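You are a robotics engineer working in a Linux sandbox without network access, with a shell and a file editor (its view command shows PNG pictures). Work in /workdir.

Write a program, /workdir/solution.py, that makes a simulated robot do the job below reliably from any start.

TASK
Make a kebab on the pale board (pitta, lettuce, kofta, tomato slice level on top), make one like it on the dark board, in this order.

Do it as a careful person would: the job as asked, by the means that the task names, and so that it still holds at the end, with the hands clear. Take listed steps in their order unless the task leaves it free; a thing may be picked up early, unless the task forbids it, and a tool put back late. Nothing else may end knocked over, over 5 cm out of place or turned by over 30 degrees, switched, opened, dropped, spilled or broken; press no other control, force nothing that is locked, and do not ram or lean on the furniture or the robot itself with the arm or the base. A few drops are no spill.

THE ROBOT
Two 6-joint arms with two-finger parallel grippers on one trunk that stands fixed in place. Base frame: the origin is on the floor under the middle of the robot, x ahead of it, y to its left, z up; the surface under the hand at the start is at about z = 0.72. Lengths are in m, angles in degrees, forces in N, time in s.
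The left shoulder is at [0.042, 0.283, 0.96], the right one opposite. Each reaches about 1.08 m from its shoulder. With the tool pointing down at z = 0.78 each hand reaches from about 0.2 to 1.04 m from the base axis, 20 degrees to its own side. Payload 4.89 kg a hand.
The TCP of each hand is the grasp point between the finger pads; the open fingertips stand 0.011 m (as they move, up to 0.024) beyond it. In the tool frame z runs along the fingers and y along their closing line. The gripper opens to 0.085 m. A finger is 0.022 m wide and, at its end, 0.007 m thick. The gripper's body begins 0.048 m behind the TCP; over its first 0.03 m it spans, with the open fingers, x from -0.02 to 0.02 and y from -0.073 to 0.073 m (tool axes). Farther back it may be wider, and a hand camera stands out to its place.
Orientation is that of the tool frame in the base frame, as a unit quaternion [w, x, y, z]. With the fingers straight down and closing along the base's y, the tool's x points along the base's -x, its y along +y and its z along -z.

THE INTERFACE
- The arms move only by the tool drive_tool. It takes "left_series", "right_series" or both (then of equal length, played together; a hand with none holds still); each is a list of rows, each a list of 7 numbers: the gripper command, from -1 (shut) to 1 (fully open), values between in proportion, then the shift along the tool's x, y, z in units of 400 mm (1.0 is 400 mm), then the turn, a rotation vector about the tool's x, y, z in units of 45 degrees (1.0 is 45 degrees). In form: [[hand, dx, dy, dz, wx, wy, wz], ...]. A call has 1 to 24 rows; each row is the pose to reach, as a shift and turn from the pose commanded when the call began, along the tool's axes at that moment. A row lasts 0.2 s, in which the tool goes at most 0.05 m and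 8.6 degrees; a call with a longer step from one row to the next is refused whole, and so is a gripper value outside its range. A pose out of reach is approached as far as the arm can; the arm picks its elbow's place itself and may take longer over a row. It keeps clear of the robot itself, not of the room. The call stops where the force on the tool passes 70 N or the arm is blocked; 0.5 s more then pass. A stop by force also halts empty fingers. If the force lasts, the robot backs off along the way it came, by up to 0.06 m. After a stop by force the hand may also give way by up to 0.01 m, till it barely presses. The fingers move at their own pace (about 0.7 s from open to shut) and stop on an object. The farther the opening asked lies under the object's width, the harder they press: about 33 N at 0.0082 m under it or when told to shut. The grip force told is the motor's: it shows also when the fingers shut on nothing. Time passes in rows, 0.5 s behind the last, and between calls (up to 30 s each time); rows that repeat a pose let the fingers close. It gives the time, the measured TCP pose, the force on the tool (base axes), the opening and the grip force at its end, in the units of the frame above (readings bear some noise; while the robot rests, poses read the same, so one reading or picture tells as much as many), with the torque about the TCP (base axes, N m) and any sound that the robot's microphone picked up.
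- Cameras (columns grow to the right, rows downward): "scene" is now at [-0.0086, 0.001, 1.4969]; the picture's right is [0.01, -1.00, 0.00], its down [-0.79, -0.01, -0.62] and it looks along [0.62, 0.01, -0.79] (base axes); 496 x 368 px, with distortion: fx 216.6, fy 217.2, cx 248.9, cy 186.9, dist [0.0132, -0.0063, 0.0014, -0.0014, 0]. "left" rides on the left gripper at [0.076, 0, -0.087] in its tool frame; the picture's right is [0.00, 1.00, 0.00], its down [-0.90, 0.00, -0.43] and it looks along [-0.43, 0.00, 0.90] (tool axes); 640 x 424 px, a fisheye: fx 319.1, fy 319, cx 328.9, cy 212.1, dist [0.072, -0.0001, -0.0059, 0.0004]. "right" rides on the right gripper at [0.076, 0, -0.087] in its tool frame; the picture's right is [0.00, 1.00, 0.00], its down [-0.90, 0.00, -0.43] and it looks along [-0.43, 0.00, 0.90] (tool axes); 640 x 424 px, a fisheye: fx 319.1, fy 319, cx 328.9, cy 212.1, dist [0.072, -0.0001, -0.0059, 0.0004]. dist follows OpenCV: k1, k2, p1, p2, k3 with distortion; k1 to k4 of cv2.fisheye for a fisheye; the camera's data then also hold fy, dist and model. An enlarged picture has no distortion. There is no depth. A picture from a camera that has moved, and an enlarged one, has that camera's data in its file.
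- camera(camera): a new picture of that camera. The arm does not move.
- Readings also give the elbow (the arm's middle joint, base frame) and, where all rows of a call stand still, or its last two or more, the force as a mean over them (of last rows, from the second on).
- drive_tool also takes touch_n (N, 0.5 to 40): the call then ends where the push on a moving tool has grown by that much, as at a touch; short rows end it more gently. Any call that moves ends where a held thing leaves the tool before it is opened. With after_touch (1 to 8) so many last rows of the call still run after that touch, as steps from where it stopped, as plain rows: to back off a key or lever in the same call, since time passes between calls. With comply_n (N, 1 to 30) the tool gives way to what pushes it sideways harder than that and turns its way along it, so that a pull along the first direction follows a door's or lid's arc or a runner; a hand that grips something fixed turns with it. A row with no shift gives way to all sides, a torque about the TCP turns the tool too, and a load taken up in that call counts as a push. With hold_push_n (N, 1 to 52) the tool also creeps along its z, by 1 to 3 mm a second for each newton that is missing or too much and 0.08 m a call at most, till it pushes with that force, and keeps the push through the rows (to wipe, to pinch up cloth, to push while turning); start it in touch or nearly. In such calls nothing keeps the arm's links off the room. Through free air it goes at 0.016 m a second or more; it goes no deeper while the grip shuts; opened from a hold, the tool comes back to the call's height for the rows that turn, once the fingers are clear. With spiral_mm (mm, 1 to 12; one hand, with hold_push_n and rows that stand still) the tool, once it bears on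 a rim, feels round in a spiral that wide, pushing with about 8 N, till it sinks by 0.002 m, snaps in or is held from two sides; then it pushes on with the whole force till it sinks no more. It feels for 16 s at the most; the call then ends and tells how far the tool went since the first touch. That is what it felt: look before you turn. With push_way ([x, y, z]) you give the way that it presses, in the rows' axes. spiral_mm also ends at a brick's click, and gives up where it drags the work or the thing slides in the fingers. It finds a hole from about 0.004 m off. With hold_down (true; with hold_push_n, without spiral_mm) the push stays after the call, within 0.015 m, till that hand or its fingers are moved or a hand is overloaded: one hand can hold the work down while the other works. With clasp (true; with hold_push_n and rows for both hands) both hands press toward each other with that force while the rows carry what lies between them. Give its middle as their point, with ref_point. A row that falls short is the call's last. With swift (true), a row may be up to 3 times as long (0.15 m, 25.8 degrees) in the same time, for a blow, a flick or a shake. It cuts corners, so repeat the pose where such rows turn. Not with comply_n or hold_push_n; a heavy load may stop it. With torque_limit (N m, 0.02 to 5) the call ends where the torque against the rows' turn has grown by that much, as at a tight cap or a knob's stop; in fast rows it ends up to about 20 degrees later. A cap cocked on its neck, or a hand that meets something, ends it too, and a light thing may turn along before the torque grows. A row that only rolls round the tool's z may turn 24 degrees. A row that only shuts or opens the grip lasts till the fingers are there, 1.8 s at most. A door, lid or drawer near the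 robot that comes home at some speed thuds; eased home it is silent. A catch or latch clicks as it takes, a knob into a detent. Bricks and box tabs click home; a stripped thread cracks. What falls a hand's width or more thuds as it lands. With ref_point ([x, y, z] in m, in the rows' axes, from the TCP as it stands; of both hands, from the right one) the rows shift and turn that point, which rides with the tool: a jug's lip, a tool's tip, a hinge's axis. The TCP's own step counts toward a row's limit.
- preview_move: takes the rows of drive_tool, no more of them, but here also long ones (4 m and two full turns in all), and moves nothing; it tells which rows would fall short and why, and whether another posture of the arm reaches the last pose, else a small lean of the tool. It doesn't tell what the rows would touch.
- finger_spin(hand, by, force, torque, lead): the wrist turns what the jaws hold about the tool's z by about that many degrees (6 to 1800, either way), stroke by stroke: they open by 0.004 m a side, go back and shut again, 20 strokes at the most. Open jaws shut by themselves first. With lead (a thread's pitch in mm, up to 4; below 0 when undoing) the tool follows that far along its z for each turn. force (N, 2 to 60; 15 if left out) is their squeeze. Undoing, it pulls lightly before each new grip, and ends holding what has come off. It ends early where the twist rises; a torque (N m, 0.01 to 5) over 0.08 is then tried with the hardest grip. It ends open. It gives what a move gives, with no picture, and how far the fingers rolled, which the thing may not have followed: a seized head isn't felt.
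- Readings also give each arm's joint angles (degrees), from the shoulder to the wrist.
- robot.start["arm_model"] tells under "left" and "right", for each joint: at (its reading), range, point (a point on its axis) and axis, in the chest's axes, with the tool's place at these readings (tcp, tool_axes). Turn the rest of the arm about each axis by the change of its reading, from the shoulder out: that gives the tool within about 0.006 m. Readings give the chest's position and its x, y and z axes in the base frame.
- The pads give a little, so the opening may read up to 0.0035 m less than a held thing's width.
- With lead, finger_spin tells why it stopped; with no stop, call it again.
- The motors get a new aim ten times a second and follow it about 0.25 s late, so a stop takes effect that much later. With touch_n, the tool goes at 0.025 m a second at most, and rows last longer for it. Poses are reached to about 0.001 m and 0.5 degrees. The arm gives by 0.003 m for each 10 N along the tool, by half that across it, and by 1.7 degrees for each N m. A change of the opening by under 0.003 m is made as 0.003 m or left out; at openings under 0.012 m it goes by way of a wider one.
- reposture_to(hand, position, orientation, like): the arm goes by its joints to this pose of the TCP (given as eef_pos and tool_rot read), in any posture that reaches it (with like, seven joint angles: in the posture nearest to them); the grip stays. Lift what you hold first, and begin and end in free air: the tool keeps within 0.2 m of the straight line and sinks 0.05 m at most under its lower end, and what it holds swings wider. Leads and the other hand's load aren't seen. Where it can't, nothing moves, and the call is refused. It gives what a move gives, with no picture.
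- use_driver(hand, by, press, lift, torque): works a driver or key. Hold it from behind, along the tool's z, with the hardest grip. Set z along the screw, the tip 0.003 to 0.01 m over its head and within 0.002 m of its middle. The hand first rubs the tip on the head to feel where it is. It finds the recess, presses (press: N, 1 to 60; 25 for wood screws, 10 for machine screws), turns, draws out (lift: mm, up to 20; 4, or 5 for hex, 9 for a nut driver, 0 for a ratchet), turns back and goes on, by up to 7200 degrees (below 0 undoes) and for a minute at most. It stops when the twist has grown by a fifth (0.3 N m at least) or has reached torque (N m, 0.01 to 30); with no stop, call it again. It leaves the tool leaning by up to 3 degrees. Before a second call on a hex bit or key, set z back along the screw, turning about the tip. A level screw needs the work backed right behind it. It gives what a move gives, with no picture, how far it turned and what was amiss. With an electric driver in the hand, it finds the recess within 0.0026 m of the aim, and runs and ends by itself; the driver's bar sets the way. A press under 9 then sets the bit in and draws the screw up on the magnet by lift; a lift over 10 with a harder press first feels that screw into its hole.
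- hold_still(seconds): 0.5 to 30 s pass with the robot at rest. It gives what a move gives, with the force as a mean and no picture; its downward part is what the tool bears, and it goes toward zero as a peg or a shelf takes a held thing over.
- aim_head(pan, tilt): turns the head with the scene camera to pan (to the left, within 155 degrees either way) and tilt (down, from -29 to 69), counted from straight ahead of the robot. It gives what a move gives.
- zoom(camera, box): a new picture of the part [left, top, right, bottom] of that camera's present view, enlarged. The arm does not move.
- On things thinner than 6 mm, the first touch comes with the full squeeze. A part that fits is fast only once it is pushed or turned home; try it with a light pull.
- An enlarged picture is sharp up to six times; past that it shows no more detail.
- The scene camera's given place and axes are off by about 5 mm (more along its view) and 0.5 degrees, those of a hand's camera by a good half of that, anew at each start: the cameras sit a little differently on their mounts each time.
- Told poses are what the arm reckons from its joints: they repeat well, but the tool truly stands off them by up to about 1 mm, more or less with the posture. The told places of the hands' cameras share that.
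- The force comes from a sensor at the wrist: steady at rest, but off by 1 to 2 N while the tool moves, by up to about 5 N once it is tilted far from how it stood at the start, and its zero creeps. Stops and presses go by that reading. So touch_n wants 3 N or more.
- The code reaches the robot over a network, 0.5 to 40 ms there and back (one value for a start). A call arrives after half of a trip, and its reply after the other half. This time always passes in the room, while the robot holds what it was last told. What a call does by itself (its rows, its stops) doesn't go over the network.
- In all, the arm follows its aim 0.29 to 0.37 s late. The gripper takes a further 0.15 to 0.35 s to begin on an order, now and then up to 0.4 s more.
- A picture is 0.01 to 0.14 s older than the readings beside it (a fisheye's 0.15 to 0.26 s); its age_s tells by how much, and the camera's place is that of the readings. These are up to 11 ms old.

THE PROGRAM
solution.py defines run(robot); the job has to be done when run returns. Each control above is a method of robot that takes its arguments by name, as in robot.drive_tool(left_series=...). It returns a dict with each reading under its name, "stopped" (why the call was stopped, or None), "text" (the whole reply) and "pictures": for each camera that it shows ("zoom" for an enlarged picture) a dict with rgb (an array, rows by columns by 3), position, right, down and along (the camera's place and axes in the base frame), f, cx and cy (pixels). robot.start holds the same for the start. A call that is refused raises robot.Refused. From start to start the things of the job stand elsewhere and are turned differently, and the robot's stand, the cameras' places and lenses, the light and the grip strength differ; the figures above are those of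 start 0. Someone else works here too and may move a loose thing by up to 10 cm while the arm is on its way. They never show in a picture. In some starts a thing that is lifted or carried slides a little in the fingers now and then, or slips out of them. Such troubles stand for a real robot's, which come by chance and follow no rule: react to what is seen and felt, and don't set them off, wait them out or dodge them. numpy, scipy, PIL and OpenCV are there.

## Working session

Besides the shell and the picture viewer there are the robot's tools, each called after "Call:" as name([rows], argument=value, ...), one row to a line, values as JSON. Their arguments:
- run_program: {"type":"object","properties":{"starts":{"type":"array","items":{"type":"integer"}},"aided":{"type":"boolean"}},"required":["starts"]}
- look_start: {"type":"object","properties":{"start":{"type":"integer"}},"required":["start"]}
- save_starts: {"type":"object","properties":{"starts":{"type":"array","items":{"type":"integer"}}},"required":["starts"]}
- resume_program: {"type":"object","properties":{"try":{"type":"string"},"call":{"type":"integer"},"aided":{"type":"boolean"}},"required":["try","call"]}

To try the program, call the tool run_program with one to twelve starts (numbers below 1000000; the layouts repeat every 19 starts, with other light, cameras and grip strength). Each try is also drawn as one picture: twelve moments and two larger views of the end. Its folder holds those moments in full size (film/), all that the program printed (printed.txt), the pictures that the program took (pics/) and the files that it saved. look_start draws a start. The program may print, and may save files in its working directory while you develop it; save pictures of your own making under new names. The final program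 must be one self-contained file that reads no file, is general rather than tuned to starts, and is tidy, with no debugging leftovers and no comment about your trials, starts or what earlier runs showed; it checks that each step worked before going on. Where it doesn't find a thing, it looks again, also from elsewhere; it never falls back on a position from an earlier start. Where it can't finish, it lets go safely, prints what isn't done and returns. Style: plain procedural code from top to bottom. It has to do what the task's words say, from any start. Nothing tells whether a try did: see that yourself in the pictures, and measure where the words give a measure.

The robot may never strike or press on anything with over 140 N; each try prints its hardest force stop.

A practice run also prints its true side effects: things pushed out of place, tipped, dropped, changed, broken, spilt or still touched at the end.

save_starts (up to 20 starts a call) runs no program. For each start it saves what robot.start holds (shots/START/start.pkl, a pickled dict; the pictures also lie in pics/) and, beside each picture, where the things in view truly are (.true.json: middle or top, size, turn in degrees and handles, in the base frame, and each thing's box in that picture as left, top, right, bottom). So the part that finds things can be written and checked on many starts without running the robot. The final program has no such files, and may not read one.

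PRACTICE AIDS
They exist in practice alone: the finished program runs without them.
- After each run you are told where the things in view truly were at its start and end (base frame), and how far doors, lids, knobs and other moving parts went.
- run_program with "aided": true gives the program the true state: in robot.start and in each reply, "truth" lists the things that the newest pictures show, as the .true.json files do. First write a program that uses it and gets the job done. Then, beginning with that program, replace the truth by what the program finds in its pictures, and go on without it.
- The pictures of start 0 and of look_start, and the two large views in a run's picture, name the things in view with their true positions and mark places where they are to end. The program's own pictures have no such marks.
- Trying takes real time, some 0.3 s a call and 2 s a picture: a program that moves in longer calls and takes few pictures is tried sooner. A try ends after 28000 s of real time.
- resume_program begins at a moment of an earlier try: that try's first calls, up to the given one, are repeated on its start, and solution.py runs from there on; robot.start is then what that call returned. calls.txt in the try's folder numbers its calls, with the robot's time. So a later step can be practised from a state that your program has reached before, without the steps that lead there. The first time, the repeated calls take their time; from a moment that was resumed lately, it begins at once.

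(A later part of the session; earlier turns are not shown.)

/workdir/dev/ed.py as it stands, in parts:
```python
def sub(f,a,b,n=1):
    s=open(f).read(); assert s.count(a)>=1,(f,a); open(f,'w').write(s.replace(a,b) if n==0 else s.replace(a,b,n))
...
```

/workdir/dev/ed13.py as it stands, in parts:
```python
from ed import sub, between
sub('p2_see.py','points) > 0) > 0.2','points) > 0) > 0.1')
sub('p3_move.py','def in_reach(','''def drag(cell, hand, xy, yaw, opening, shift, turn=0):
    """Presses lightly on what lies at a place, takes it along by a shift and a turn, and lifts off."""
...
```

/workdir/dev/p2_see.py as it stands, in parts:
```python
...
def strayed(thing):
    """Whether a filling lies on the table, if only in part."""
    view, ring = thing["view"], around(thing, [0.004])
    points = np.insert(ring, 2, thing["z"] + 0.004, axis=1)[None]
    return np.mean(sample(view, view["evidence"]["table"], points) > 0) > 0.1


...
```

```bash
cd /workdir/dev; cat p3_move.py
```

```text
# ---------------------------------------------------------------- moving

def adopt_reading(cell, hand):
    """Takes the measured pose of a hand as the one that it is told to hold."""
    position, axes = cell["frame"][hand] = read_frame(cell["reading"], hand)
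    opening = cell["pose"][hand][5]
    yaw = np.degrees(np.arctan2(-axes[1, 0], -axes[0, 0]))
    lean = np.degrees(np.arctan2(axes[:2, 2] @ heading(yaw + 90), -axes[2, 2]))
    cell["pose"][hand] = np.array([*(position + finger_reach(opening) * axes[:, 2]), yaw, lean, opening])


def rows_to(cell, hand, poses):
    position, axes = cell["frame"][hand]
    rows = []
    for pose in poses:
        new_position, new_axes = tool_frame(pose)
        rows.append([2 * pose[5] / FULL_OPENING - 1, *(axes.T @ (new_position - position) / 0.4),
                     *(Rotation.from_matrix(axes.T @ new_axes).as_rotvec(degrees=True) / 45)])
    return {hand + "_series": np.array(rows).tolist()}


def drive(cell, hand, waypoints, step=0.045, **options):
    """Moves a hand through poses in straight lines. False if it was stopped or fell short."""
    poses = [cell["pose"][hand]]
    for goal in waypoints:
        stride = min(step, 0.045 - abs(finger_reach(goal[5]) - finger_reach(poses[-1][5])))
        count = max(1, distance(goal[:3], poses[-1][:3]) / stride, distance(goal[3:5], poses[-1][3:5]) / 7.5)
        line = np.linspace(poses[-1], goal, int(np.ceil(count)) + 1)[1:]
        line[:, 5] = goal[5]
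        poses.extend(line)
    for first in range(1, len(poses), 22):
        part = poses[max(first - 1, 1):first + 22]
        reading = cell["reading"] = cell["robot"].drive_tool(**rows_to(cell, hand, part), **options)
        cell["pose"][hand], cell["frame"][hand] = part[-1], tool_frame(part[-1])
        (position, axes), (told_position, told_axes) = read_frame(reading, hand), cell["frame"][hand]
        short, askew = distance(position, told_position), distance(axes, told_axes)
        if reading["stopped"] or short > 0.003 or askew > 0.04:
            adopt_reading(cell, hand)
        if reading["stopped"] or short > 0.015 or askew > 0.15:
            return False
    return True


def raised(pose, by):
    return pose + (0, 0, by, 0, 0, 0)


def opened(pose, opening):
    return np.append(pose[:5], opening)


def travel(cell, hand, goal, clear_z=CARRY_Z):
    """Moves a hand to a pose, keeping at least at clear_z between the two places."""
    pose = cell["pose"][hand]
    waypoints = []
    if distance(pose[:2], goal[:2]) > 0.02 or distance(pose[3:5], goal[3:5]) > 20:
        waypoints = [raised(end, clear_z - end[2]) for end in (pose, goal) if end[2] < clear_z - 0.005]
    return drive(cell, hand, waypoints + [goal])


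def set_opening(cell, hand, opening, **options):
    """Moves the fingers alone. Gives the grip force."""
    row = [2 * float(opening) / FULL_OPENING - 1, 0, 0, 0, 0, 0, 0]
    reading = cell["reading"] = cell["robot"].drive_tool(**{hand + "_series": [row]}, **options)
    position, axes = cell["frame"][hand]
    cell["pose"][hand] = np.array([*(position + finger_reach(opening) * axes[:, 2]), *cell["pose"][hand][3:5], opening])
    if reading["stopped"] or options:
        adopt_reading(cell, hand)
    return reading[hand + "_grip_force"]


def squeeze(cell, hand, openings, free, least, most=np.inf):
    """Closes the fingers to each of these openings in turn, from a free one, until the grip force is in a range."""
    for opening in openings:
        if least <= set_opening(cell, hand, opening) <= most:
            return True
        set_opening(cell, hand, free)
    return False


def press_on(cell, hand, xy, yaw, opening):
    """Lowers the fingertips from above the table's things until they press lightly on something."""
    over = upright(xy, TABLE_Z + 0.055, yaw, opening)
    return travel(cell, hand, over) and not drive(cell, hand, [raised(over, -0.06)], step=0.003, touch_n=3)


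def drag(cell, hand, xy, yaw, opening, shift, turn=0):
    """Presses lightly on what lies at a place, takes it along by a shift and a turn, and lifts off."""
    if press_on(cell, hand, xy, yaw, opening):
        low = raised(cell["pose"][hand], -0.0007)
        drive(cell, hand, [low, low + (*shift, 0, turn, 0, 0)], step=0.005, touch_n=8)
    drive(cell, hand, [raised(cell["pose"][hand], 0.04)])


def in_reach(cell, hand, poses):
    """Whether a hand could go through these poses in turn."""
    path = [cell["pose"][hand]]
    for goal in poses:
        path.extend(np.linspace(path[-1], goal, int(abs(goal[3] - path[-1][3]) / 120) + 2)[1:])
    try:
        return "would fall short" not in cell["robot"].preview_move(**rows_to(cell, hand, path[1:]))["text"]
    except cell["robot"].Refused:
        return False


def within_reach(cell, hand, xy, z):
    """The place nearest to this one that an upright hand easily reaches at a height."""
    out = xy - cell["axis"][hand]
    return cell["axis"][hand] + out * min(1, (REACH - 0.01 - 0.25 * (z - TABLE_Z)) / np.linalg.norm(out))


def park(cell, hand):
    """Takes an empty hand up and to its own side, out of the way and out of the view."""
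    goal = np.array([*PARKED[hand], 0, 0, FULL_OPENING])
    if distance(cell["pose"][hand][:3], goal[:3]) > 0.05:
        travel(cell, hand, goal)


def other_hand(hand):
    return "left" if hand == "right" else "right"


def holds(cell, hand):
    return cell["reading"][hand + "_grip_force"] > 0.55


def put_down(cell, hand):
    """Lowers whatever a hand still holds until it touches, and lets go."""
    if holds(cell, hand):
        pose = cell["pose"][hand]
        drive(cell, hand, [raised(pose, TABLE_Z + 0.004 - pose[2])], step=0.005, touch_n=3)
        set_opening(cell, hand, min(pose[5] + 0.025, FULL_OPENING))
        drive(cell, hand, [raised(cell["pose"][hand], 0.05)])


def wrist_yaw(cell, hand, yaw):
    """This yaw or its opposite: the one inside the wrist's range that is nearest to the present one."""
    yaws = wrap(yaw, 180) + np.array([-180, 0, 180])
    return min(yaws[np.abs(yaws) <= 105], key=lambda each: abs(each - cell["pose"][hand][3]))


def viewing_yaw(cell, hand, thing):
    """The yaw at which the fingers close across a filling, and along a pitta or a board."""
    return wrist_yaw(cell, hand, thing["yaw"] + (0 if thing["kind"] in GRIPS else 90))


def choose_hand(cell, thing, target):
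    """The hand that best reaches both a thing and where it is to go, with the other one parked."""
    stretch = {hand: max(distance(cell["axis"][hand], each["xy"]) for each in (thing, target)) for hand in PARKED}
    hand = "left" if thing["kind"] == "pitta" else "right"
    if stretch[hand] > REACH - 0.07:
        hand = min(stretch, key=stretch.get)
    park(cell, other_hand(hand))
    return hand


# ---------------------------------------------------------------- finding things

def look(cell, hand):
    """A classified picture from a hand's camera."""
    reading = cell["reading"]
    picture = dict(cell["robot"].camera(camera=hand)["pictures"][hand])
    picture["position"] = picture["position"] + read_frame(reading, hand)[1] @ cell["mount"][hand]
    return classify(picture, gripper_mask(picture, reading, hand))


def look_from(cell, hand, xy, z, yaw, opening=FULL_OPENING):
    """A classified picture with the fingertips at a place, or as near to it as the arm easily reaches."""
    travel(cell, hand, upright(within_reach(cell, hand, xy, z), z, yaw, opening))
    return look(cell, hand)


def overview(cell):
    """A classified, enlarged picture of the table from the head, with both hands parked."""
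    for hand in PARKED:
        park(cell, hand)
    whole = cell["robot"].camera(camera="scene")["pictures"]["scene"]
    corners = project(whole, [(*(TABLE_MIDDLE + (x, y)), TABLE_Z) for x in (-0.36, 0.36) for y in (-0.6, 0.6)])
    box = np.clip([corners.min(axis=0), corners.max(axis=0)], 0, whole["rgb"].shape[1::-1]).astype(int)
    return classify(cell["robot"].zoom(camera="scene", box=box.ravel().tolist())["pictures"]["zoom"])


def floor_heights(kind):
    """The heights at which a kind may rest when it is not on a board."""
    return {"pitta": (TRIVET_Z, TABLE_Z), **dict.fromkeys(BOARDS, (TABLE_Z,))}.get(kind, (TRAY_Z,))


def stack_height(cell, kind, xy):
    """The top of the board, or of the layers on it, that a thing here would rest on; None if there is none."""
    tops = [top_of(layer) for stack in cell["stacks"].values() for layer in stack
            if kind in LAYERS and layer["kind"] != kind and covers(layer, xy)]
    return max(tops, default=None)


def settle(cell, view, kind, near, reach, but):
    """The outline of this kind that fits best near a place, at the height of whatever it lies on; or None."""
    expected = stack_height(cell, kind, near)
    heights = floor_heights(kind) + (() if expected is None else (expected,))
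    found = [thing for thing in (locate(view, kind, z, near, reach, but) for z in heights) if thing]
    if not found:
        return None
    thing = max(found, key=lambda each: each["fit"] - distance(each["xy"], near) * 0.25 / max(reach, 0.12))
    z = stack_height(cell, kind, thing["xy"])
    if z is None and thing["z"] not in floor_heights(kind):
        z = floor_heights(kind)[-1]
    return thing if z in (None, thing["z"]) else locate(view, kind, z, thing["xy"], 0.03, but)


def spot(cell, view, kind, near, reach):
    """A thing of this kind in a view that is neither in the stock nor on a stack, or None.

    A pitta that does not lie flat is given with its "rim".
    """
    but = [*cell["stock"].get(kind, ()),
           *(layer for stack in cell["stacks"].values() for layer in stack[1:] if layer["kind"] == kind)]
    thing = settle(cell, view, kind, near, reach, but)
    if kind != "pitta" or thing and thing["fit"] > 0.56:
        return thing
    bread = find_bread(view, TABLE_Z + 0.02, near, reach, but)
    flat = bread and settle(cell, view, kind, bread["xy"], 0.04, but)
    if flat is None or flat["fit"] < 0.45:
        return bread
    scale = (view["position"][2] - flat["z"] - SIZES[kind][3]) / (view["position"][2] - bread["z"])
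    return flat if bread["area"] * scale ** 2 > FLAT_PITTA_AREA else bread


def search(cell, kind):
    """Looks all over the table for one of a kind that is not in the stock: from the head, then with each hand."""
    thing = spot(cell, overview(cell), kind, TABLE_MIDDLE, 0.6)
    for hand, side in (("left", 1), ("right", -1)):
        for x, y in ((0.42, 0.3), (0.72, 0.3), (0.72, 0.0), (0.42, 0.0)):
            if thing is None:
                park(cell, other_hand(hand))
                place = np.array([x, side * y])
                thing = spot(cell, look_from(cell, hand, place, TABLE_Z + 0.25, 0), kind, place, 0.3)
    return thing


def survey(cell):
    """Notes roughly where the ingredients and the boards are."""
    view = overview(cell)
    for kind in LAYERS:
        cell["stock"][kind] = []
        for _ in BOARDS:
            thing = locate(view, kind, floor_heights(kind)[0], TABLE_MIDDLE, 0.6, cell["stock"][kind])
            if thing:
                cell["stock"][kind].append(thing)
    for kind in BOARDS:
        board = locate(view, kind, TABLE_Z, TABLE_MIDDLE, 0.6) or search(cell, kind)
        cell["stacks"][kind] = [board] if board else []


def inspect(cell, hand, thing):
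    """Looks at a thing from above. Gives it as it really lies, with the view; None if it is nowhere near."""
    kind = thing["kind"]
    near, far = 0.10 if kind in GRIPS else 0.14, 0.24
    height = near
    for _ in range(5):
        yaw = viewing_yaw(cell, hand, thing)
        view = look_from(cell, hand, thing["xy"] + 0.03 * heading(yaw), thing["z"] + height, yaw)
        seen = spot(cell, view, kind, thing["xy"], 0.12 if height == near else 0.2)
        if seen and height == near and distance(seen["xy"], thing["xy"]) < 0.035:
            return dict(seen, view=view)
        if not seen and height == far:
            break
        thing, height = (seen, near) if seen else (thing, far)
    return None


def follow_stack(cell, view, stack):
    """Finds the top of a stack again, and notes it if the stack has been moved.

    False if the top is not seen, or has gone elsewhere without its board.
    """
    top = stack[-1]
    but = [layer for other in cell["stacks"].values() for layer in other
           if other is not stack and layer["kind"] == top["kind"]]
    seen = locate(view, top["kind"], top["z"], top["xy"], 0.15, but)
    if seen is None:
        return False
    shift, turn = distance(seen["xy"], top["xy"]), wrap(seen["yaw"] - top["yaw"], 180)
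    moved = [carried(layer, top, dict(seen, yaw=top["yaw"] + turn)) for layer in stack]
    if len(stack) > 1 and shift > 0.025 and fit_of(view, stack[0]) > fit_of(view, moved[0]):
        return False
    if len(stack) == 1 or shift > 0.008 or abs(turn) > 8:
        stack[:] = moved
    return True


def doubt_top(cell, stack):
    """Counts the top layer of a stack as stock again, so that it is looked at, and laid anew if need be."""
    top = stack.pop()
    cell["stock"][top["kind"]].insert(0, top)
```

```bash
cd /workdir/dev; cat p4_task.py
```

```text
# ---------------------------------------------------------------- the pitta

def drape_path(board, grip, lean, end):
    """Poses that lay a hanging pitta along a board, far end first, with the hand toward one end of the board."""
    azimuth = board["yaw"] + end + grip["slant"]
    far = board["xy"] + (grip["radius"] - 0.009) * heading(azimuth)
    length = 2 * grip["radius"] - 0.004 - grip["depth"]
    return [np.array([*(far - back * length * heading(azimuth)), top_of(board) + 0.006 + up * length,
                      wrap(azimuth + grip["turn"]), share * lean, grip["opening"]]) for back, up, share in DRAPE]


def kebab_behind(cell, xy, azimuth):
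    """Whether the gripper's body, leaning back from a place, would stand over a kebab."""
    body = xy - np.outer(np.linspace(0.06, 0.17, 12), heading(azimuth))
    return any(covers(layer, body, 0.03).any() for stack in cell["stacks"].values() for layer in stack[2:])


def plan_drape(cell, hand, board, grip, first=()):
    """The lean and the board's end from which the hand, after the poses "first", can lay the pitta; or None."""
    for lean in np.sign(grip["lean"]) * np.array([40, 26, 14]) if grip["lean"] else [0]:
        for end in sorted((0, 180), key=lambda each: abs(drape_path(board, grip, lean, each)[0][3])):
            path, azimuth = drape_path(board, grip, lean, end), board["yaw"] + end + grip["slant"]
            if abs(path[0][3]) > 150 or abs(lean) > 30 and kebab_behind(cell, path[-1][:2], azimuth):
                continue
            if in_reach(cell, hand, [*first, path[0], path[-1], path[-1] - (*(0.04 * heading(azimuth)), 0, 0, 0, 0)]):
                return lean, end
    return None


def find_overhang(cell, hand, pitta, board):
    """A grip on a part of the pitta's rim that stands free over the table, near one of its ends; or None."""
    for axis in sorted((pitta["yaw"], pitta["yaw"] + 180), key=lambda each: heading(each)[1]):
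        yaw = viewing_yaw(cell, hand, pitta)
        view = look_from(cell, hand, pitta["xy"] - 0.115 * heading(axis) + 0.03 * heading(yaw), CARRY_Z, yaw)
        seen = locate(view, "pitta", pitta["z"], pitta["xy"], 0.03)
        if seen is None or distance(seen["xy"], pitta["xy"]) > 0.02:
            return None
        for slant, (lean, room) in product((0, -8, 8, -16, 16, -24, 24, -32, 32), SCOOPS):
            azimuth = axis + slant
            radius, z = measure_rim((pitta["view"], view), pitta["xy"], azimuth)
            rim = pitta["xy"] - radius * heading(azimuth)
            if not TABLE_Z + 0.011 < z < TRIVET_Z + 0.012 or abs(radius - radius_of("pitta", slant)) > 0.009:
                continue
            if not rim_is_free(view, rim, azimuth, z, room) or kebab_behind(cell, rim, azimuth):
                continue
            side = np.sign(wrap(azimuth))
            grip = {"rim": rim, "z": z, "azimuth": azimuth, "slant": slant, "radius": radius, "depth": SCOOP_DEPTH,
                    "turn": -90 * side, "lean": side * lean, "opening": 0.003}
            outside = scoop_path(grip)[0]
            if plan_drape(cell, hand, board, grip, [raised(outside, CARRY_Z - outside[2]), outside]):
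                return grip
    return None


def scoop_path(grip):
    """Poses that slide the lower finger under the free rim and bring it up as the fingers close."""
    azimuth, lean = grip["azimuth"], grip["lean"]
    outside, under, inside = (grip["rim"] + (grip["depth"] - back) * heading(azimuth) for back in (0.028, 0.003, 0))
    low = max(grip["z"] - 0.016, TABLE_Z + 0.009)
    return [leaning(outside, low, azimuth, lean, 0.046), leaning(under, low, azimuth, lean, 0.046),
            leaning(under, low + 0.009, azimuth, lean, 0.028),
            opened(leaning(inside, TRIVET_Z + 0.004, azimuth, lean, 0), 0.014)]


def scoop_pitta(cell, hand, grip):
    """Takes the free rim by its two faces. Backs out if nothing, or something thicker than a pitta, is gripped."""
    outside, under, *closing = scoop_path(grip)
    if not travel(cell, hand, raised(outside, 0.04)):
        return False
    if drive(cell, hand, [outside, under], step=0.005, touch_n=4):
        for pose in closing:
            drive(cell, hand, [pose])
        gripped = (squeeze(cell, hand, LIGHT_PINCHES, 0.014, PITTA_FORCE, STICKING_FORCE)
                   or squeeze(cell, hand, FIRM_PINCHES, 0.014, PITTA_FORCE))
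        if gripped and cell["reading"][hand + "_width"] < 0.0065:
            return True
        set_opening(cell, hand, 0.02)
    drive(cell, hand, [raised(outside, 0.007), raised(outside, 0.05)], step=0.02)
    return False


def choose_gather(cell, hand, pitta, board, tried):
    """A grip across an end of a flat pitta, or away from the fold of a folded one, unlike those already tried."""
    if "rim" in pitta:
        sides = np.roll(pitta["rim"], -1, axis=0) - pitta["rim"]
        fold = np.linalg.norm(sides, axis=1).argmax()
        turns = (0, -35, 35, -70, 70, 180)
        away = azimuth_of(sides[fold]) + 90
        away += 180 * (heading(away) @ (pitta["xy"] - pitta["rim"][fold]) < 0)
        ends = [(pitta["rim"][np.argmax(pitta["rim"] @ heading(away + turn))], away + turn + 180, abs(turn) / 150)
                for turn in turns]
    else:
        ends = [(pitta["xy"] - SIZES["pitta"][0] * heading(axis), axis, 0)
                for axis in (pitta["yaw"], pitta["yaw"] + 180)]
    ends.sort(key=lambda end: end[2] + sum(np.exp(-distance(end[0], other) / 0.03) for other in tried))
    for rim, azimuth, _ in ends:
        grip = {"rim": rim, "azimuth": azimuth, "slant": 0, "radius": SIZES["pitta"][0], "depth": GATHER_DEPTH,
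                "turn": wrist_yaw(cell, hand, azimuth) - azimuth, "lean": 0, "opening": 0.008}
        if plan_drape(cell, hand, board, grip, [upright(rim, CARRY_Z, azimuth + grip["turn"], 0.08)]):
            return grip
    return None


def gather_pitta(cell, hand, grip):
    """Gathers an end of the pitta up between the fingers and holds it lightly."""
    xy = grip["rim"] + grip["depth"] * heading(grip["azimuth"])
    if not press_on(cell, hand, xy, grip["azimuth"] + grip["turn"], 0.08):
        return False
    low = raised(cell["pose"][hand], 0.001)
    drive(cell, hand, [opened(low, opening) for opening in np.linspace(0.074, 0.02, 10)], touch_n=12)
    return squeeze(cell, hand, (0.008, 0.006, 0.004), 0.02, PITTA_FORCE)


def holds_pitta(cell, hand):
    """Whether a pitta hangs from an upright hand: by the grip force or, as the dough yields, by sight."""
    return holds(cell, hand) or bread_on_fingers(look(cell, hand), cell["pose"][hand])


def lift_pitta(cell, hand, azimuth):
    """Peels the gripped pitta up until it hangs."""
    start = cell["pose"][hand]
    forward = np.array([*heading(azimuth), 0, 0, 0, 0])
    arc = [raised(start + 0.135 * (1 - cos) * forward, 0.15 * sin) * (1, 1, 1, 1, cos, 1)
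           for cos, sin in heading(np.arange(15, 76, 15)).T]
    hanging = upright(within_reach(cell, hand, start[:2] + 0.09 * forward[:2], HANG_Z), HANG_Z, start[3], start[5])
    return drive(cell, hand, arc + [hanging], step=0.03) and holds_pitta(cell, hand)


def drape_pitta(cell, hand, grip, stack):
    """Carries the hanging pitta to its board and lays it there. Gives the azimuth along which it lies, or None."""
    grip = dict(grip, opening=cell["pose"][hand][5])
    plan = plan_drape(cell, hand, stack[0], grip)
    if plan is None:
        return None
    yaw = drape_path(stack[0], grip, *plan)[0][3]
    for _ in range(3):
        above = upright(stack[0]["xy"], HANG_Z, yaw, grip["opening"])
        if not drive(cell, hand, [above], step=0.035) or not holds_pitta(cell, hand):
            return None
        if follow_stack(cell, look(cell, hand), stack) and distance(stack[0]["xy"], above[:2]) < 0.04:
            break
    lean, end = plan_drape(cell, hand, stack[0], grip) or plan
    path = drape_path(stack[0], grip, lean, end)
    if drive(cell, hand, path[:1], step=0.015) and drive(cell, hand, path[1:], step=0.02):
        return stack[0]["yaw"] + end + grip["slant"]
    return None


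def hold_down(cell, hand, low, azimuth):
    """Presses lightly on a laid pitta as near to the other, leaning hand as there is room. Gives the gap, or 0."""
    for turn, room in ((180, 0.125), (90, 0.15), (-90, 0.15)):
        gap, yaw = room - 0.0017 * abs(low[4]), wrap(azimuth + turn)
        xy = low[:2] + gap * heading(azimuth)
        beside = upright(xy + 0.04 * heading(azimuth), CARRY_Z, yaw, 0.02)
        if abs(yaw) < 120 and in_reach(cell, hand, [beside, upright(xy, low[2], yaw, 0.02)]):
            if travel(cell, hand, beside) and press_on(cell, hand, xy, yaw, 0.02):
                set_opening(cell, hand, 0.02, hold_push_n=4, hold_down=True)
                return gap
    return 0


def leave_pitta(cell, hand, grip, azimuth):
    """Opens the fingers and draws them out of the laid pitta, while the other hand holds it down.

    The soft dough may cling to a pad, so the fingers shut and open again a few times on the way.
    """
    low, gap = cell["pose"][hand], 0
    if grip["lean"]:
        gap = hold_down(cell, other_hand(hand), low, azimuth)
        drive(cell, hand, [leaning(low[:2], low[2], azimuth, low[4], 0.022)])
    else:
        drive(cell, hand, [opened(low, opening) for opening in np.linspace(0.02, 0.08, 5)])
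    low = cell["pose"][hand]
    for pull in max(gap + 0.025, 0.05) + np.linspace(0, min(1.5 * gap, 0.07), 5):
        drive(cell, hand, [low - (*(pull * tool_frame(low)[1][:, 2]), 0, 0, 0)], step=0.01)
        set_opening(cell, hand, 0)
        set_opening(cell, hand, low[5])
    park(cell, other_hand(hand))
    drive(cell, hand, [cell["pose"][hand] * (1, 1, 1, 1, 0, 1)])


def lay_pitta(cell, hand, grip, stack):
    """Lifts the gripped pitta, lays it on its board and lets go; again, if it has stayed on the fingers."""
    azimuth = grip["azimuth"]
    for again in range(4):
        if not lift_pitta(cell, hand, azimuth):
            return False
        if again and not bread_on_fingers(look(cell, hand), cell["pose"][hand]):
            set_opening(cell, hand, 0.03)
            return True
        azimuth = drape_pitta(cell, hand, grip, stack)
        if azimuth is None:
            return False
        leave_pitta(cell, hand, grip, azimuth)
        pitta = spot(cell, look(cell, hand), "pitta", stack[0]["xy"], 0.06)
        if pitta and "rim" not in pitta and distance(pitta["xy"], stack[0]["xy"]) < 0.03:
            return True
        set_opening(cell, hand, 0)
    return False


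def slide_pitta(cell, hand, pitta, board):
    """Slides a pitta to its board's middle; by its nearest edge, if it hangs off the board. False if it cannot."""
    way = board["xy"] - pitta["xy"]
    lead = way / max(np.linalg.norm(way), 0.01)
    rim = pitta["rim"] if "rim" in pitta else around(pitta, [0])
    edge = rim[np.argmax(rim @ lead)] - 0.03 * lead
    if "rim" not in pitta and covers(board, pitta["xy"], -0.02):
        drag(cell, hand, pitta["xy"] + 0.02 * lead, viewing_yaw(cell, hand, pitta), 0.06, way + 0.005 * lead,
             wrap(board["yaw"] - pitta["yaw"], 180))
    elif not covers(board, pitta["xy"], -0.03) and covers(board, edge, -0.006):
        drag(cell, hand, edge, wrist_yaw(cell, hand, azimuth_of(way)), 0.03, way)
    else:
        return False
    return True


def move_pitta(cell, hand, pitta, stack, tried):
    """Tries to bring a pitta onto the middle of a board. Gives where it should be now."""
    board = stack[0]
    laid = dict(pitta, xy=board["xy"], yaw=board["yaw"], z=top_of(board))
    if slide_pitta(cell, hand, pitta, board):
        return laid
    grip = find_overhang(cell, hand, pitta, board) if pitta["z"] == TRIVET_Z else None
    if grip is None and (pitta["z"] != TRIVET_Z or len(tried) > 1) or len(tried) > 4:
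        grip = choose_gather(cell, hand, pitta, board, tried)
    tried.append(grip["rim"] if grip else pitta["xy"])
    if grip is None or not (scoop_pitta if grip["lean"] else gather_pitta)(cell, hand, grip):
        return pitta
    if lay_pitta(cell, hand, grip, stack):
        return dict(laid, xy=stack[0]["xy"], yaw=stack[0]["yaw"])
    put_down(cell, hand)
    return dict(pitta, xy=cell["pose"][hand][:2])


# ---------------------------------------------------------------- the fillings

def choose_grip(thing, tried):
    """The grip with the most room for the fingers, and unlike those already tried."""
    taken = clutter(thing)
    footprint = np.stack(np.meshgrid(np.linspace(-0.011, 0.011, 12), np.linspace(-0.001, 0.0085, 11))).reshape(2, -1)
    grips = []
    for along, turn, width, drawback in GRIPS[thing["kind"]]:
        frame = {"xy": point_on(thing, along, 0), "yaw": thing["yaw"] + turn}
        for left, right in product(np.minimum(width + np.array([0.008, 0.012, 0.016]), FULL_OPENING) / 2, repeat=2):
            pads = np.array([point_on(frame, 0, left), point_on(frame, 0, -right)])
            cost = drawback + 15 * abs(left - right) - 10 * (left + right - width)
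            for side, gap in ((1, left), (-1, right)):
                cost += taken(point_on(frame, footprint[0, :, None], side * (gap + footprint[1, :, None]))).mean()
            cost += sum(np.exp(-distance(pads, other) / 0.008) for other in tried)
            grips.append({"cost": cost, "along": along, "turn": turn, "width": width, "pads": pads,
                          "across": (left - right) / 2, "opening": left + right})
    return min(grips, key=lambda grip: grip["cost"])


def grip_pose(cell, hand, thing, grip, height):
    yaw = thing["yaw"] + grip["turn"]
    xy = point_on(thing, grip["along"], 0) + grip["across"] * heading(yaw + 90)
    return upright(xy, thing["z"] + height, wrist_yaw(cell, hand, yaw), grip["opening"])


def push_inward(cell, hand, thing):
    """Pushes a filling a little into its tray with the finger that has come down on the tray's rim."""
    low = raised(cell["pose"][hand], 0.001)
    drive(cell, hand, [low, low + (*(0.014 * inward(thing, low[3])), 0, 0, 0, 0)], step=0.004, touch_n=6)


def drag_clear(cell, hand, thing):
    """Drags a filling to where the head sees room around it. Gives where it should be now."""
    view = overview(cell)
    shift = free_way(dict(locate(view, thing["kind"], thing["z"], thing["xy"], 0.02) or thing, view=view))
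    drag(cell, hand, thing["xy"], viewing_yaw(cell, hand, thing), 0.015, shift * (1 + 0.007 / np.linalg.norm(shift)))
    return dict(thing, xy=thing["xy"] + shift)


def pick_filling(cell, hand, thing, grip, leeway):
    """Grips a filling lightly from above. Gives it as it lies between the fingers, or None.

    The fingers feel their way down, and may be stopped higher than the filling's underside by the leeway.
    """
    give, deeper, height = SQUEEZES[thing["kind"]]
    travel(cell, hand, grip_pose(cell, hand, thing, grip, 0.04))
    seen = spot(cell, look(cell, hand), thing["kind"], thing["xy"], 0.03)
    if seen is None or distance(seen["xy"], thing["xy"]) > 0.012:
        return None
    seen["yaw"] = thing["yaw"] + wrap(seen["yaw"] - thing["yaw"], 180)
    over = grip_pose(cell, hand, seen, grip, 0.022)
    if not travel(cell, hand, over):
        return None
    touched = not drive(cell, hand, [raised(over, -0.03)], step=0.003, touch_n=3)
    floor = cell["pose"][hand][2] if touched else seen["z"]
    if floor > seen["z"] + height + leeway:
        if floor < seen["z"] + 0.011 and not strayed(thing):
            push_inward(cell, hand, thing)
        drive(cell, hand, [raised(cell["pose"][hand], 0.025)])
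        return None
    underside, first = min(floor, seen["z"] + 0.002), grip["width"] - give
    tips = max(floor + 0.001, underside + height) + finger_reach(first - deeper) - finger_reach(grip["opening"])
    drive(cell, hand, [raised(over, tips - over[2])])
    if squeeze(cell, hand, first - deeper * np.arange(5), grip["opening"], FILLING_FORCE):
        return dict(seen, xy=seen["xy"] + over[:2] - point_on(seen, grip["along"], 0), z=underside)
    return None


def approach_stack(cell, hand, thing, stack):
    """Carries a filling to the side of a stack and finds the stack again. Gives the view, or None."""
    start = cell["pose"][hand]
    for side, z in ((1, CARRY_Z), (1, CARRY_Z + 0.06), (-1, CARRY_Z + 0.12), (1, CARRY_Z + 0.03), (-1, CARRY_Z)):
        top = stack[-1]
        yaw = wrist_yaw(cell, hand, top["yaw"])
        aside = heading(yaw + 90) * (0.08 if thing["kind"] == "tomato" else 0.125)
        aside *= side if aside @ (start[:2] - top["xy"]) > 0 else -side
        view = look_from(cell, hand, top["xy"] + aside + 0.03 * heading(yaw), z, yaw, start[5])
        if not holds(cell, hand):
            return None
        if follow_stack(cell, view, stack) and distance(stack[-1]["xy"], top["xy"]) < 0.03:
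            return view
    doubt_top(cell, stack)
    return None


def lay_filling(cell, hand, thing, grip, stack):
    """Carries the gripped filling to a stack, sets it on the middle of the top layer and lets go."""
    start = cell["pose"][hand]
    view = approach_stack(cell, hand, thing, stack)
    if view is None:
        return False
    beside, below = cell["pose"][hand], stack[-1]
    held = carried(thing, place_of(start), place_of(beside))
    held = slid(view, held) or held
    turn = wrap(below["yaw"] - (beside[3] if held["kind"] == "tomato" else held["yaw"]), 180)
    goal = carried(place_of(beside), held, {"xy": below["xy"], "z": top_of(below) + 0.001, "yaw": held["yaw"] + turn})
    down = upright(goal["xy"], goal["z"], goal["yaw"], start[5])
    if not travel(cell, hand, raised(down, 0.022)) or not holds(cell, hand):
        return False
    drive(cell, hand, [down], step=0.004, touch_n=3)
    set_opening(cell, hand, min(grip["width"] + 0.011, FULL_OPENING))
    drive(cell, hand, [raised(cell["pose"][hand], 0.03)], step=0.015)
    return True


def slid(view, held):
    """A held filling as it now lies, if it is clearly seen to have slid in the fingers; else None."""
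    seen = locate(view, held["kind"], held["z"], held["xy"], 0.03)
    if seen is None or seen["fit"] < 0.45:
        return None
    turned = held["kind"] != "tomato" and abs(wrap(seen["yaw"] - held["yaw"], 180)) > 6
    return seen if turned or distance(seen["xy"], held["xy"]) > 0.007 else None


def move_filling(cell, hand, thing, stack, tried):
    """Tries to bring a filling onto a stack. Gives where it should be now.

    If it lies cramped, and has strayed or resists, every other try drags it into the clear instead.
    """
    grip = choose_grip(thing, tried)
    tried.append(grip["pads"])
    on_a_layer = thing["z"] > top_of(stack[0])
    if len(tried) % 2 == 0 and (strayed(thing) or len(tried) > 2) and not on_a_layer and cramped(thing):
        return drag_clear(cell, hand, thing)
    gripped = pick_filling(cell, hand, thing, grip, 0.003 + 0.001 * min(len(tried), 8))
    if gripped is None:
        return thing
    vacant = cell["vacant"].setdefault(thing["kind"], cell["pose"][hand])
    if lay_filling(cell, hand, gripped, grip, stack):
        return dict(thing, xy=stack[-1]["xy"], yaw=stack[-1]["yaw"], z=top_of(stack[-1]))
    if holds(cell, hand):
        travel(cell, hand, opened(raised(vacant, 0.02), cell["pose"][hand][5]))
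        put_down(cell, hand)
    return dict(thing, xy=cell["pose"][hand][:2], yaw=cell["pose"][hand][3])


# ---------------------------------------------------------------- the job

def lies_right(thing, below, slack):
    """Whether a layer lies flat on the middle of the one below, and along it."""
    centred = np.all(np.abs(offset_from(below, thing["xy"])) <= slack * np.array(TOLERANCE[thing["kind"]]))
    aligned = thing["kind"] == "tomato" or abs(wrap(thing["yaw"] - below["yaw"], 180)) < 20 * slack
    return centred and aligned and "rim" not in thing


def add_layer(cell, stack):
    """Puts the next ingredient on a stack, until it is seen to lie right there. False if that cannot be done.

    If the layer below is in doubt, the ingredient goes back into the stock.
    """
    kind = next_layer(stack)
    stock = cell["stock"][kind]
    thing, tried = stock.pop(0) if stock else None, []
    for attempt in range(ATTEMPTS + 1):
        thing = thing or search(cell, kind) or (stock.pop(0) if stock else None)
        if thing is None:
            return False
        hand = choose_hand(cell, thing, stack[-1])
        thing = inspect(cell, hand, thing)
        if thing and lies_right(thing, stack[-1], np.clip(0.8 + attempt / 12, 1, 1.6)):
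            stack.append(thing)
            return True
        if thing and attempt < ATTEMPTS:
            thing = (move_pitta if kind == "pitta" else move_filling)(cell, hand, thing, stack, tried)
        if next_layer(stack) != kind:
            stock.insert(0, thing)
            return True
    return False


def build_up(cell, stack):
    """Adds layers to a stack until it is a kebab. False if that cannot be done."""
    for _ in range(3 * len(LAYERS)):
        if next_layer(stack) is None or not add_layer(cell, stack):
            break
    return next_layer(stack) is None


def make_kebabs(cell):
    """Makes the kebabs in turn, then looks at the top of each once more. Gives what is not done, or None."""
    survey(cell)
    for board, stack in cell["stacks"].items():
        if not stack:
            return f"the {board} was not found"
        if not build_up(cell, stack):
            return f"the kebab on the {board} lacks its {next_layer(stack)} and all that comes after it"
    for board, stack in cell["stacks"].items():
        doubt_top(cell, stack)
        if not build_up(cell, stack):
            return f"the {next_layer(stack)} on the {board} has not stayed in its place"
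    return None


def run(robot):
    start = robot.start
    cell = {"robot": robot, "reading": start, "axis": {}, "pose": {}, "frame": {}, "mount": {},
            "stock": {}, "stacks": {}, "vacant": {}}
    for hand in PARKED:
        cell["axis"][hand] = np.add(start["chest position"], start["arm_model"][hand]["point"][0])[:2]
        cell["pose"][hand] = upright((0, 0), 0, 0, FULL_OPENING)
        adopt_reading(cell, hand)
        cell["mount"][hand] = mount_error(start, hand)
    try:
        undone = make_kebabs(cell)
    except robot.Refused as refusal:
        undone = f"the kebabs are unfinished, as the robot refused a call ({refusal})"
    for hand in PARKED:
        put_down(cell, hand)
        park(cell, hand)
    print("Both kebabs are made." if undone is None else f"Not done: {undone}.")
```

```bash
cd /workdir/dev; cat t14.py; cat drop.py; cat e50.py; cat sm.py; cat ed.py; cat t12.py
```

```text
exec(open('/workdir/dev/t12.py').read())
import pickle
from multiprocessing import Pool
def f(d):
    out=[]
    for fn in sorted(glob.glob(d+'/pics/*_right.json'))+sorted(glob.glob(d+'/pics/*_left.json')):
        j=json.load(open(fn))
        if not 0.915<j['position'][2]<0.926: continue
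        n=int(fn.split('/')[-1][:3]); v=load(d.split('/')[-1],n)
        fwd=np.array([j['right'][1],-j['right'][0]])*-1
        near=np.array(j['position'][:2])-0.106*fwd
        for kind in GRIPS:
            t=locate(v,kind,TRAY_Z,near,0.02)
            if t and t['fit']>0.5:
                t['view']=v; ring=around(t,[0.004]); p=np.insert(ring,2,t['z']+0.004,axis=1)[None]
                out.append((kind,round(float(np.mean(sample(v,v['evidence']['table'],p)>0)),2),d[-3:],n))
    return out
with Pool(4) as p: R=sum(p.map(f,sorted(glob.glob('/workdir/runs/103_*')+glob.glob('/workdir/runs/104_*'))),[])
for kind in GRIPS:
    r=sorted([x for x in R if x[0]==kind],key=lambda x:-x[1]); print(kind,len(r),r[:16])

# ================= practice only: lets go of each filling once on its way =================
_approach = approach_stack
_dropped = set()
def approach_stack(cell, hand, thing, stack):
    key = (thing["kind"], stack[0]["kind"])
    if key not in _dropped:
        _dropped.add(key)
        start = cell["pose"][hand]; top = stack[-1]
        rng = np.random.default_rng(int(abs(start[0] * 1e7)) % 100000)
        yaw = wrist_yaw(cell, hand, top["yaw"])
        aside = heading(yaw + 90) * (0.08 if thing["kind"] == "tomato" else 0.125)
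        aside *= 1 if aside @ (start[:2] - top["xy"]) > 0 else -1
        up = raised(start, CARRY_Z - start[2])
        goal = upright(top["xy"] + aside + 0.03 * heading(yaw), CARRY_Z, yaw, start[5])
        over = upright(top["xy"], CARRY_Z, yaw, start[5])
        f = rng.uniform(0, 1.3)
        if key == ("kofta", "pale board"):
            dark = cell["stacks"]["dark board"][0]["xy"]
            f = np.clip((dark - up[:2]) @ (goal - up)[:2] / distance(goal[:2], up[:2]) ** 2 + rng.normal(0, 0.12), 0, 1)
        wide = min(start[5] + 0.025, FULL_OPENING)
        if f <= 1:
            mid = up + f * (goal - up); end = up + min(f + 0.25, 1) * (goal - up); way = [up, mid, opened(end, wide)]
        else:
            way = [up, goal, goal + (f - 1) / 0.3 * (over - goal)]; way.append(opened(way[-1], wide))
        print("DROP", key, round(f, 2), way[-2][:2])
        drive(cell, hand, way); set_opening(cell, hand, wide); set_opening(cell, hand, start[5])
    return _approach(cell, hand, thing, stack)
LAYERS = ("lettuce", "kofta", "tomato")
import re,glob,sys,os
for d in sorted(glob.glob('/workdir/runs/'+sys.argv[1]),key=lambda d:(d.split('_start')[0],int(d.split('start')[-1]))):
    L=open(d+'/log.txt').read().split('\n'); out=[]; cur=''; gf=w=None; n=0; prev=''
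    for l in L:
        m=re.match(r'\s+#(\d+) t=([\d.]+) ([lr]) rows.* w ([\d.]+) gf ([\d.]+)',l)
        if m:
            n=m[1]; w,gf=m[4],m[5]
            if 'held thing left' in l: cur+=f' LOST#{n}'
            elif 'STOP' in l and 'force on the tool changed' not in l: cur+=f' STOP#{n}'
            if 'SOUND' in l: cur+=f' SOUND#{n}'
        elif l.startswith(' squeeze:'): cur+=f" {gf}N" if 'True' in l else f' nogrip#{n}'
        elif l.startswith((' scoop_pitta: False',' gather_pitta: False',' pick_filling: None')): cur+=f' miss#{n}'
        elif l.startswith(' gather_pitta: True'): cur+='(gather)'
        elif l.startswith(' inspect: HEAP'): cur+=f' heap#{n}'
        elif l.startswith(' inspect: None'): cur+=f' gone#{n}'
        elif l.startswith(' search:'): cur+=' search'+('0' if l.endswith('search: None') else '')
        elif l.startswith(' find_overhang: None'): cur+=' noover'
        elif l.startswith(' follow_stack: False'): cur+=f' nostack#{n}'
        elif l.startswith(' slid:') and 'None' not in l: cur+=' slid'
        elif l.startswith(' bread_on_fingers'): cur+=f' CLING#{n}' if 'True' in l else f' unsure#{n}'
        elif l.startswith(' hold_down: False'): cur+=' nopin'
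        elif l.startswith(' strand_seen: True'): cur+=f' strand#{n}'
        elif l.startswith('=== '): cur+=' <'+l[12:]+'>'
        elif l.startswith(' drag'): cur+=f' drag#{n}'
        elif l.startswith(' slide_pitta: True'): cur+=' slide'
        elif l.startswith(' lift_pitta: False'): cur+=f' liftfail#{n}'
        elif l.startswith(' approach_stack: False'): cur+=f' carryfail#{n}'
        elif l.startswith(' add_layer'): out.append(cur.strip()); cur=''
        elif l.startswith(('Not done','Traceback')): cur+=' '+l[:60]
        elif l.startswith('real'): cur+=' t='+l.split()[-1]
    print(d[14:],' | '.join(out+[cur.strip()]))
def sub(f,a,b,n=1):
    s=open(f).read(); assert s.count(a)>=1,(f,a); open(f,'w').write(s.replace(a,b) if n==0 else s.replace(a,b,n))
def between(f,a,b,new):
    s=open(f).read(); i=s.index(a); j=s.index(b,i) if b else len(s); open(f,'w').write(s[:i]+new+s[j:])
import json,sys,cv2,numpy as np,glob
exec(open('/workdir/dev/p1_head.py').read()+open('/workdir/dev/p2_see.py').read()+open('/workdir/dev/p3_move.py').read()+open('/workdir/dev/p4_task.py').read())
def load(run,n):
    f=glob.glob(f'/workdir/runs/{run}/pics/{n:03d}_*.png')[0]; j=json.load(open(f[:-3]+'json'))
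    p={k:(np.array(v) if isinstance(v,list) else v) for k,v in j.items()}; p['rgb']=cv2.imread(f)[...,::-1].copy()
    if 'f' not in p: p['f']=p['fx']
    return classify(p)
```

```bash
cd /workdir/dev; python - <<'E'
from ed import *
sub('p2_see.py','points) > 0) > 0.1\n','points) > 0) > 0.2\n')
E
grep -n '> 0.2$' p2_see.py; time python t14.py; echo 'LAYERS = ("lettuce",)' > e51.py; ./build.sh hooks.py drop.py e51.py
```

```text
188:    return np.mean(sample(view, view["evidence"]["table"], points) > 0) > 0.2
lettuce 27 [('lettuce', 0.12, '127', 71), ('lettuce', 0.12, '127', 80), ('lettuce', 0.12, '127', 193), ('lettuce', 0.12, '133', 194), ('lettuce', 0.12, '135', 79), ('lettuce', 0.12, '139', 189), ('lettuce', 0.12, '146', 192), ('lettuce', 0.11, '126', 190), ('lettuce', 0.11, '129', 190), ('lettuce', 0.11, '131', 182), ('lettuce', 0.11, '134', 78), ('lettuce', 0.11, '135', 191), ('lettuce', 0.11, '138', 196), ('lettuce', 0.1, '128', 218), ('lettuce', 0.1, '134', 87), ('lettuce', 0.1, '134', 202)]
kofta 6 [('kofta', 0.0, '132', 89), ('kofta', 0.0, '136', 86), ('kofta', 0.0, '136', 205), ('kofta', 0.0, '138', 213), ('kofta', 0.0, '142', 98), ('kofta', 0.0, '142', 222)]
tomato 6 [('tomato', 0.0, '128', 123), ('tomato', 0.0, '135', 235), ('tomato', 0.0, '137', 112), ('tomato', 0.0, '138', 110), ('tomato', 0.0, '138', 232), ('tomato', 0.0, '143', 228)]
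1299 /workdir/solution.py
real	0m21.619s
user	0m40.774s
sys	0m0.783s
```

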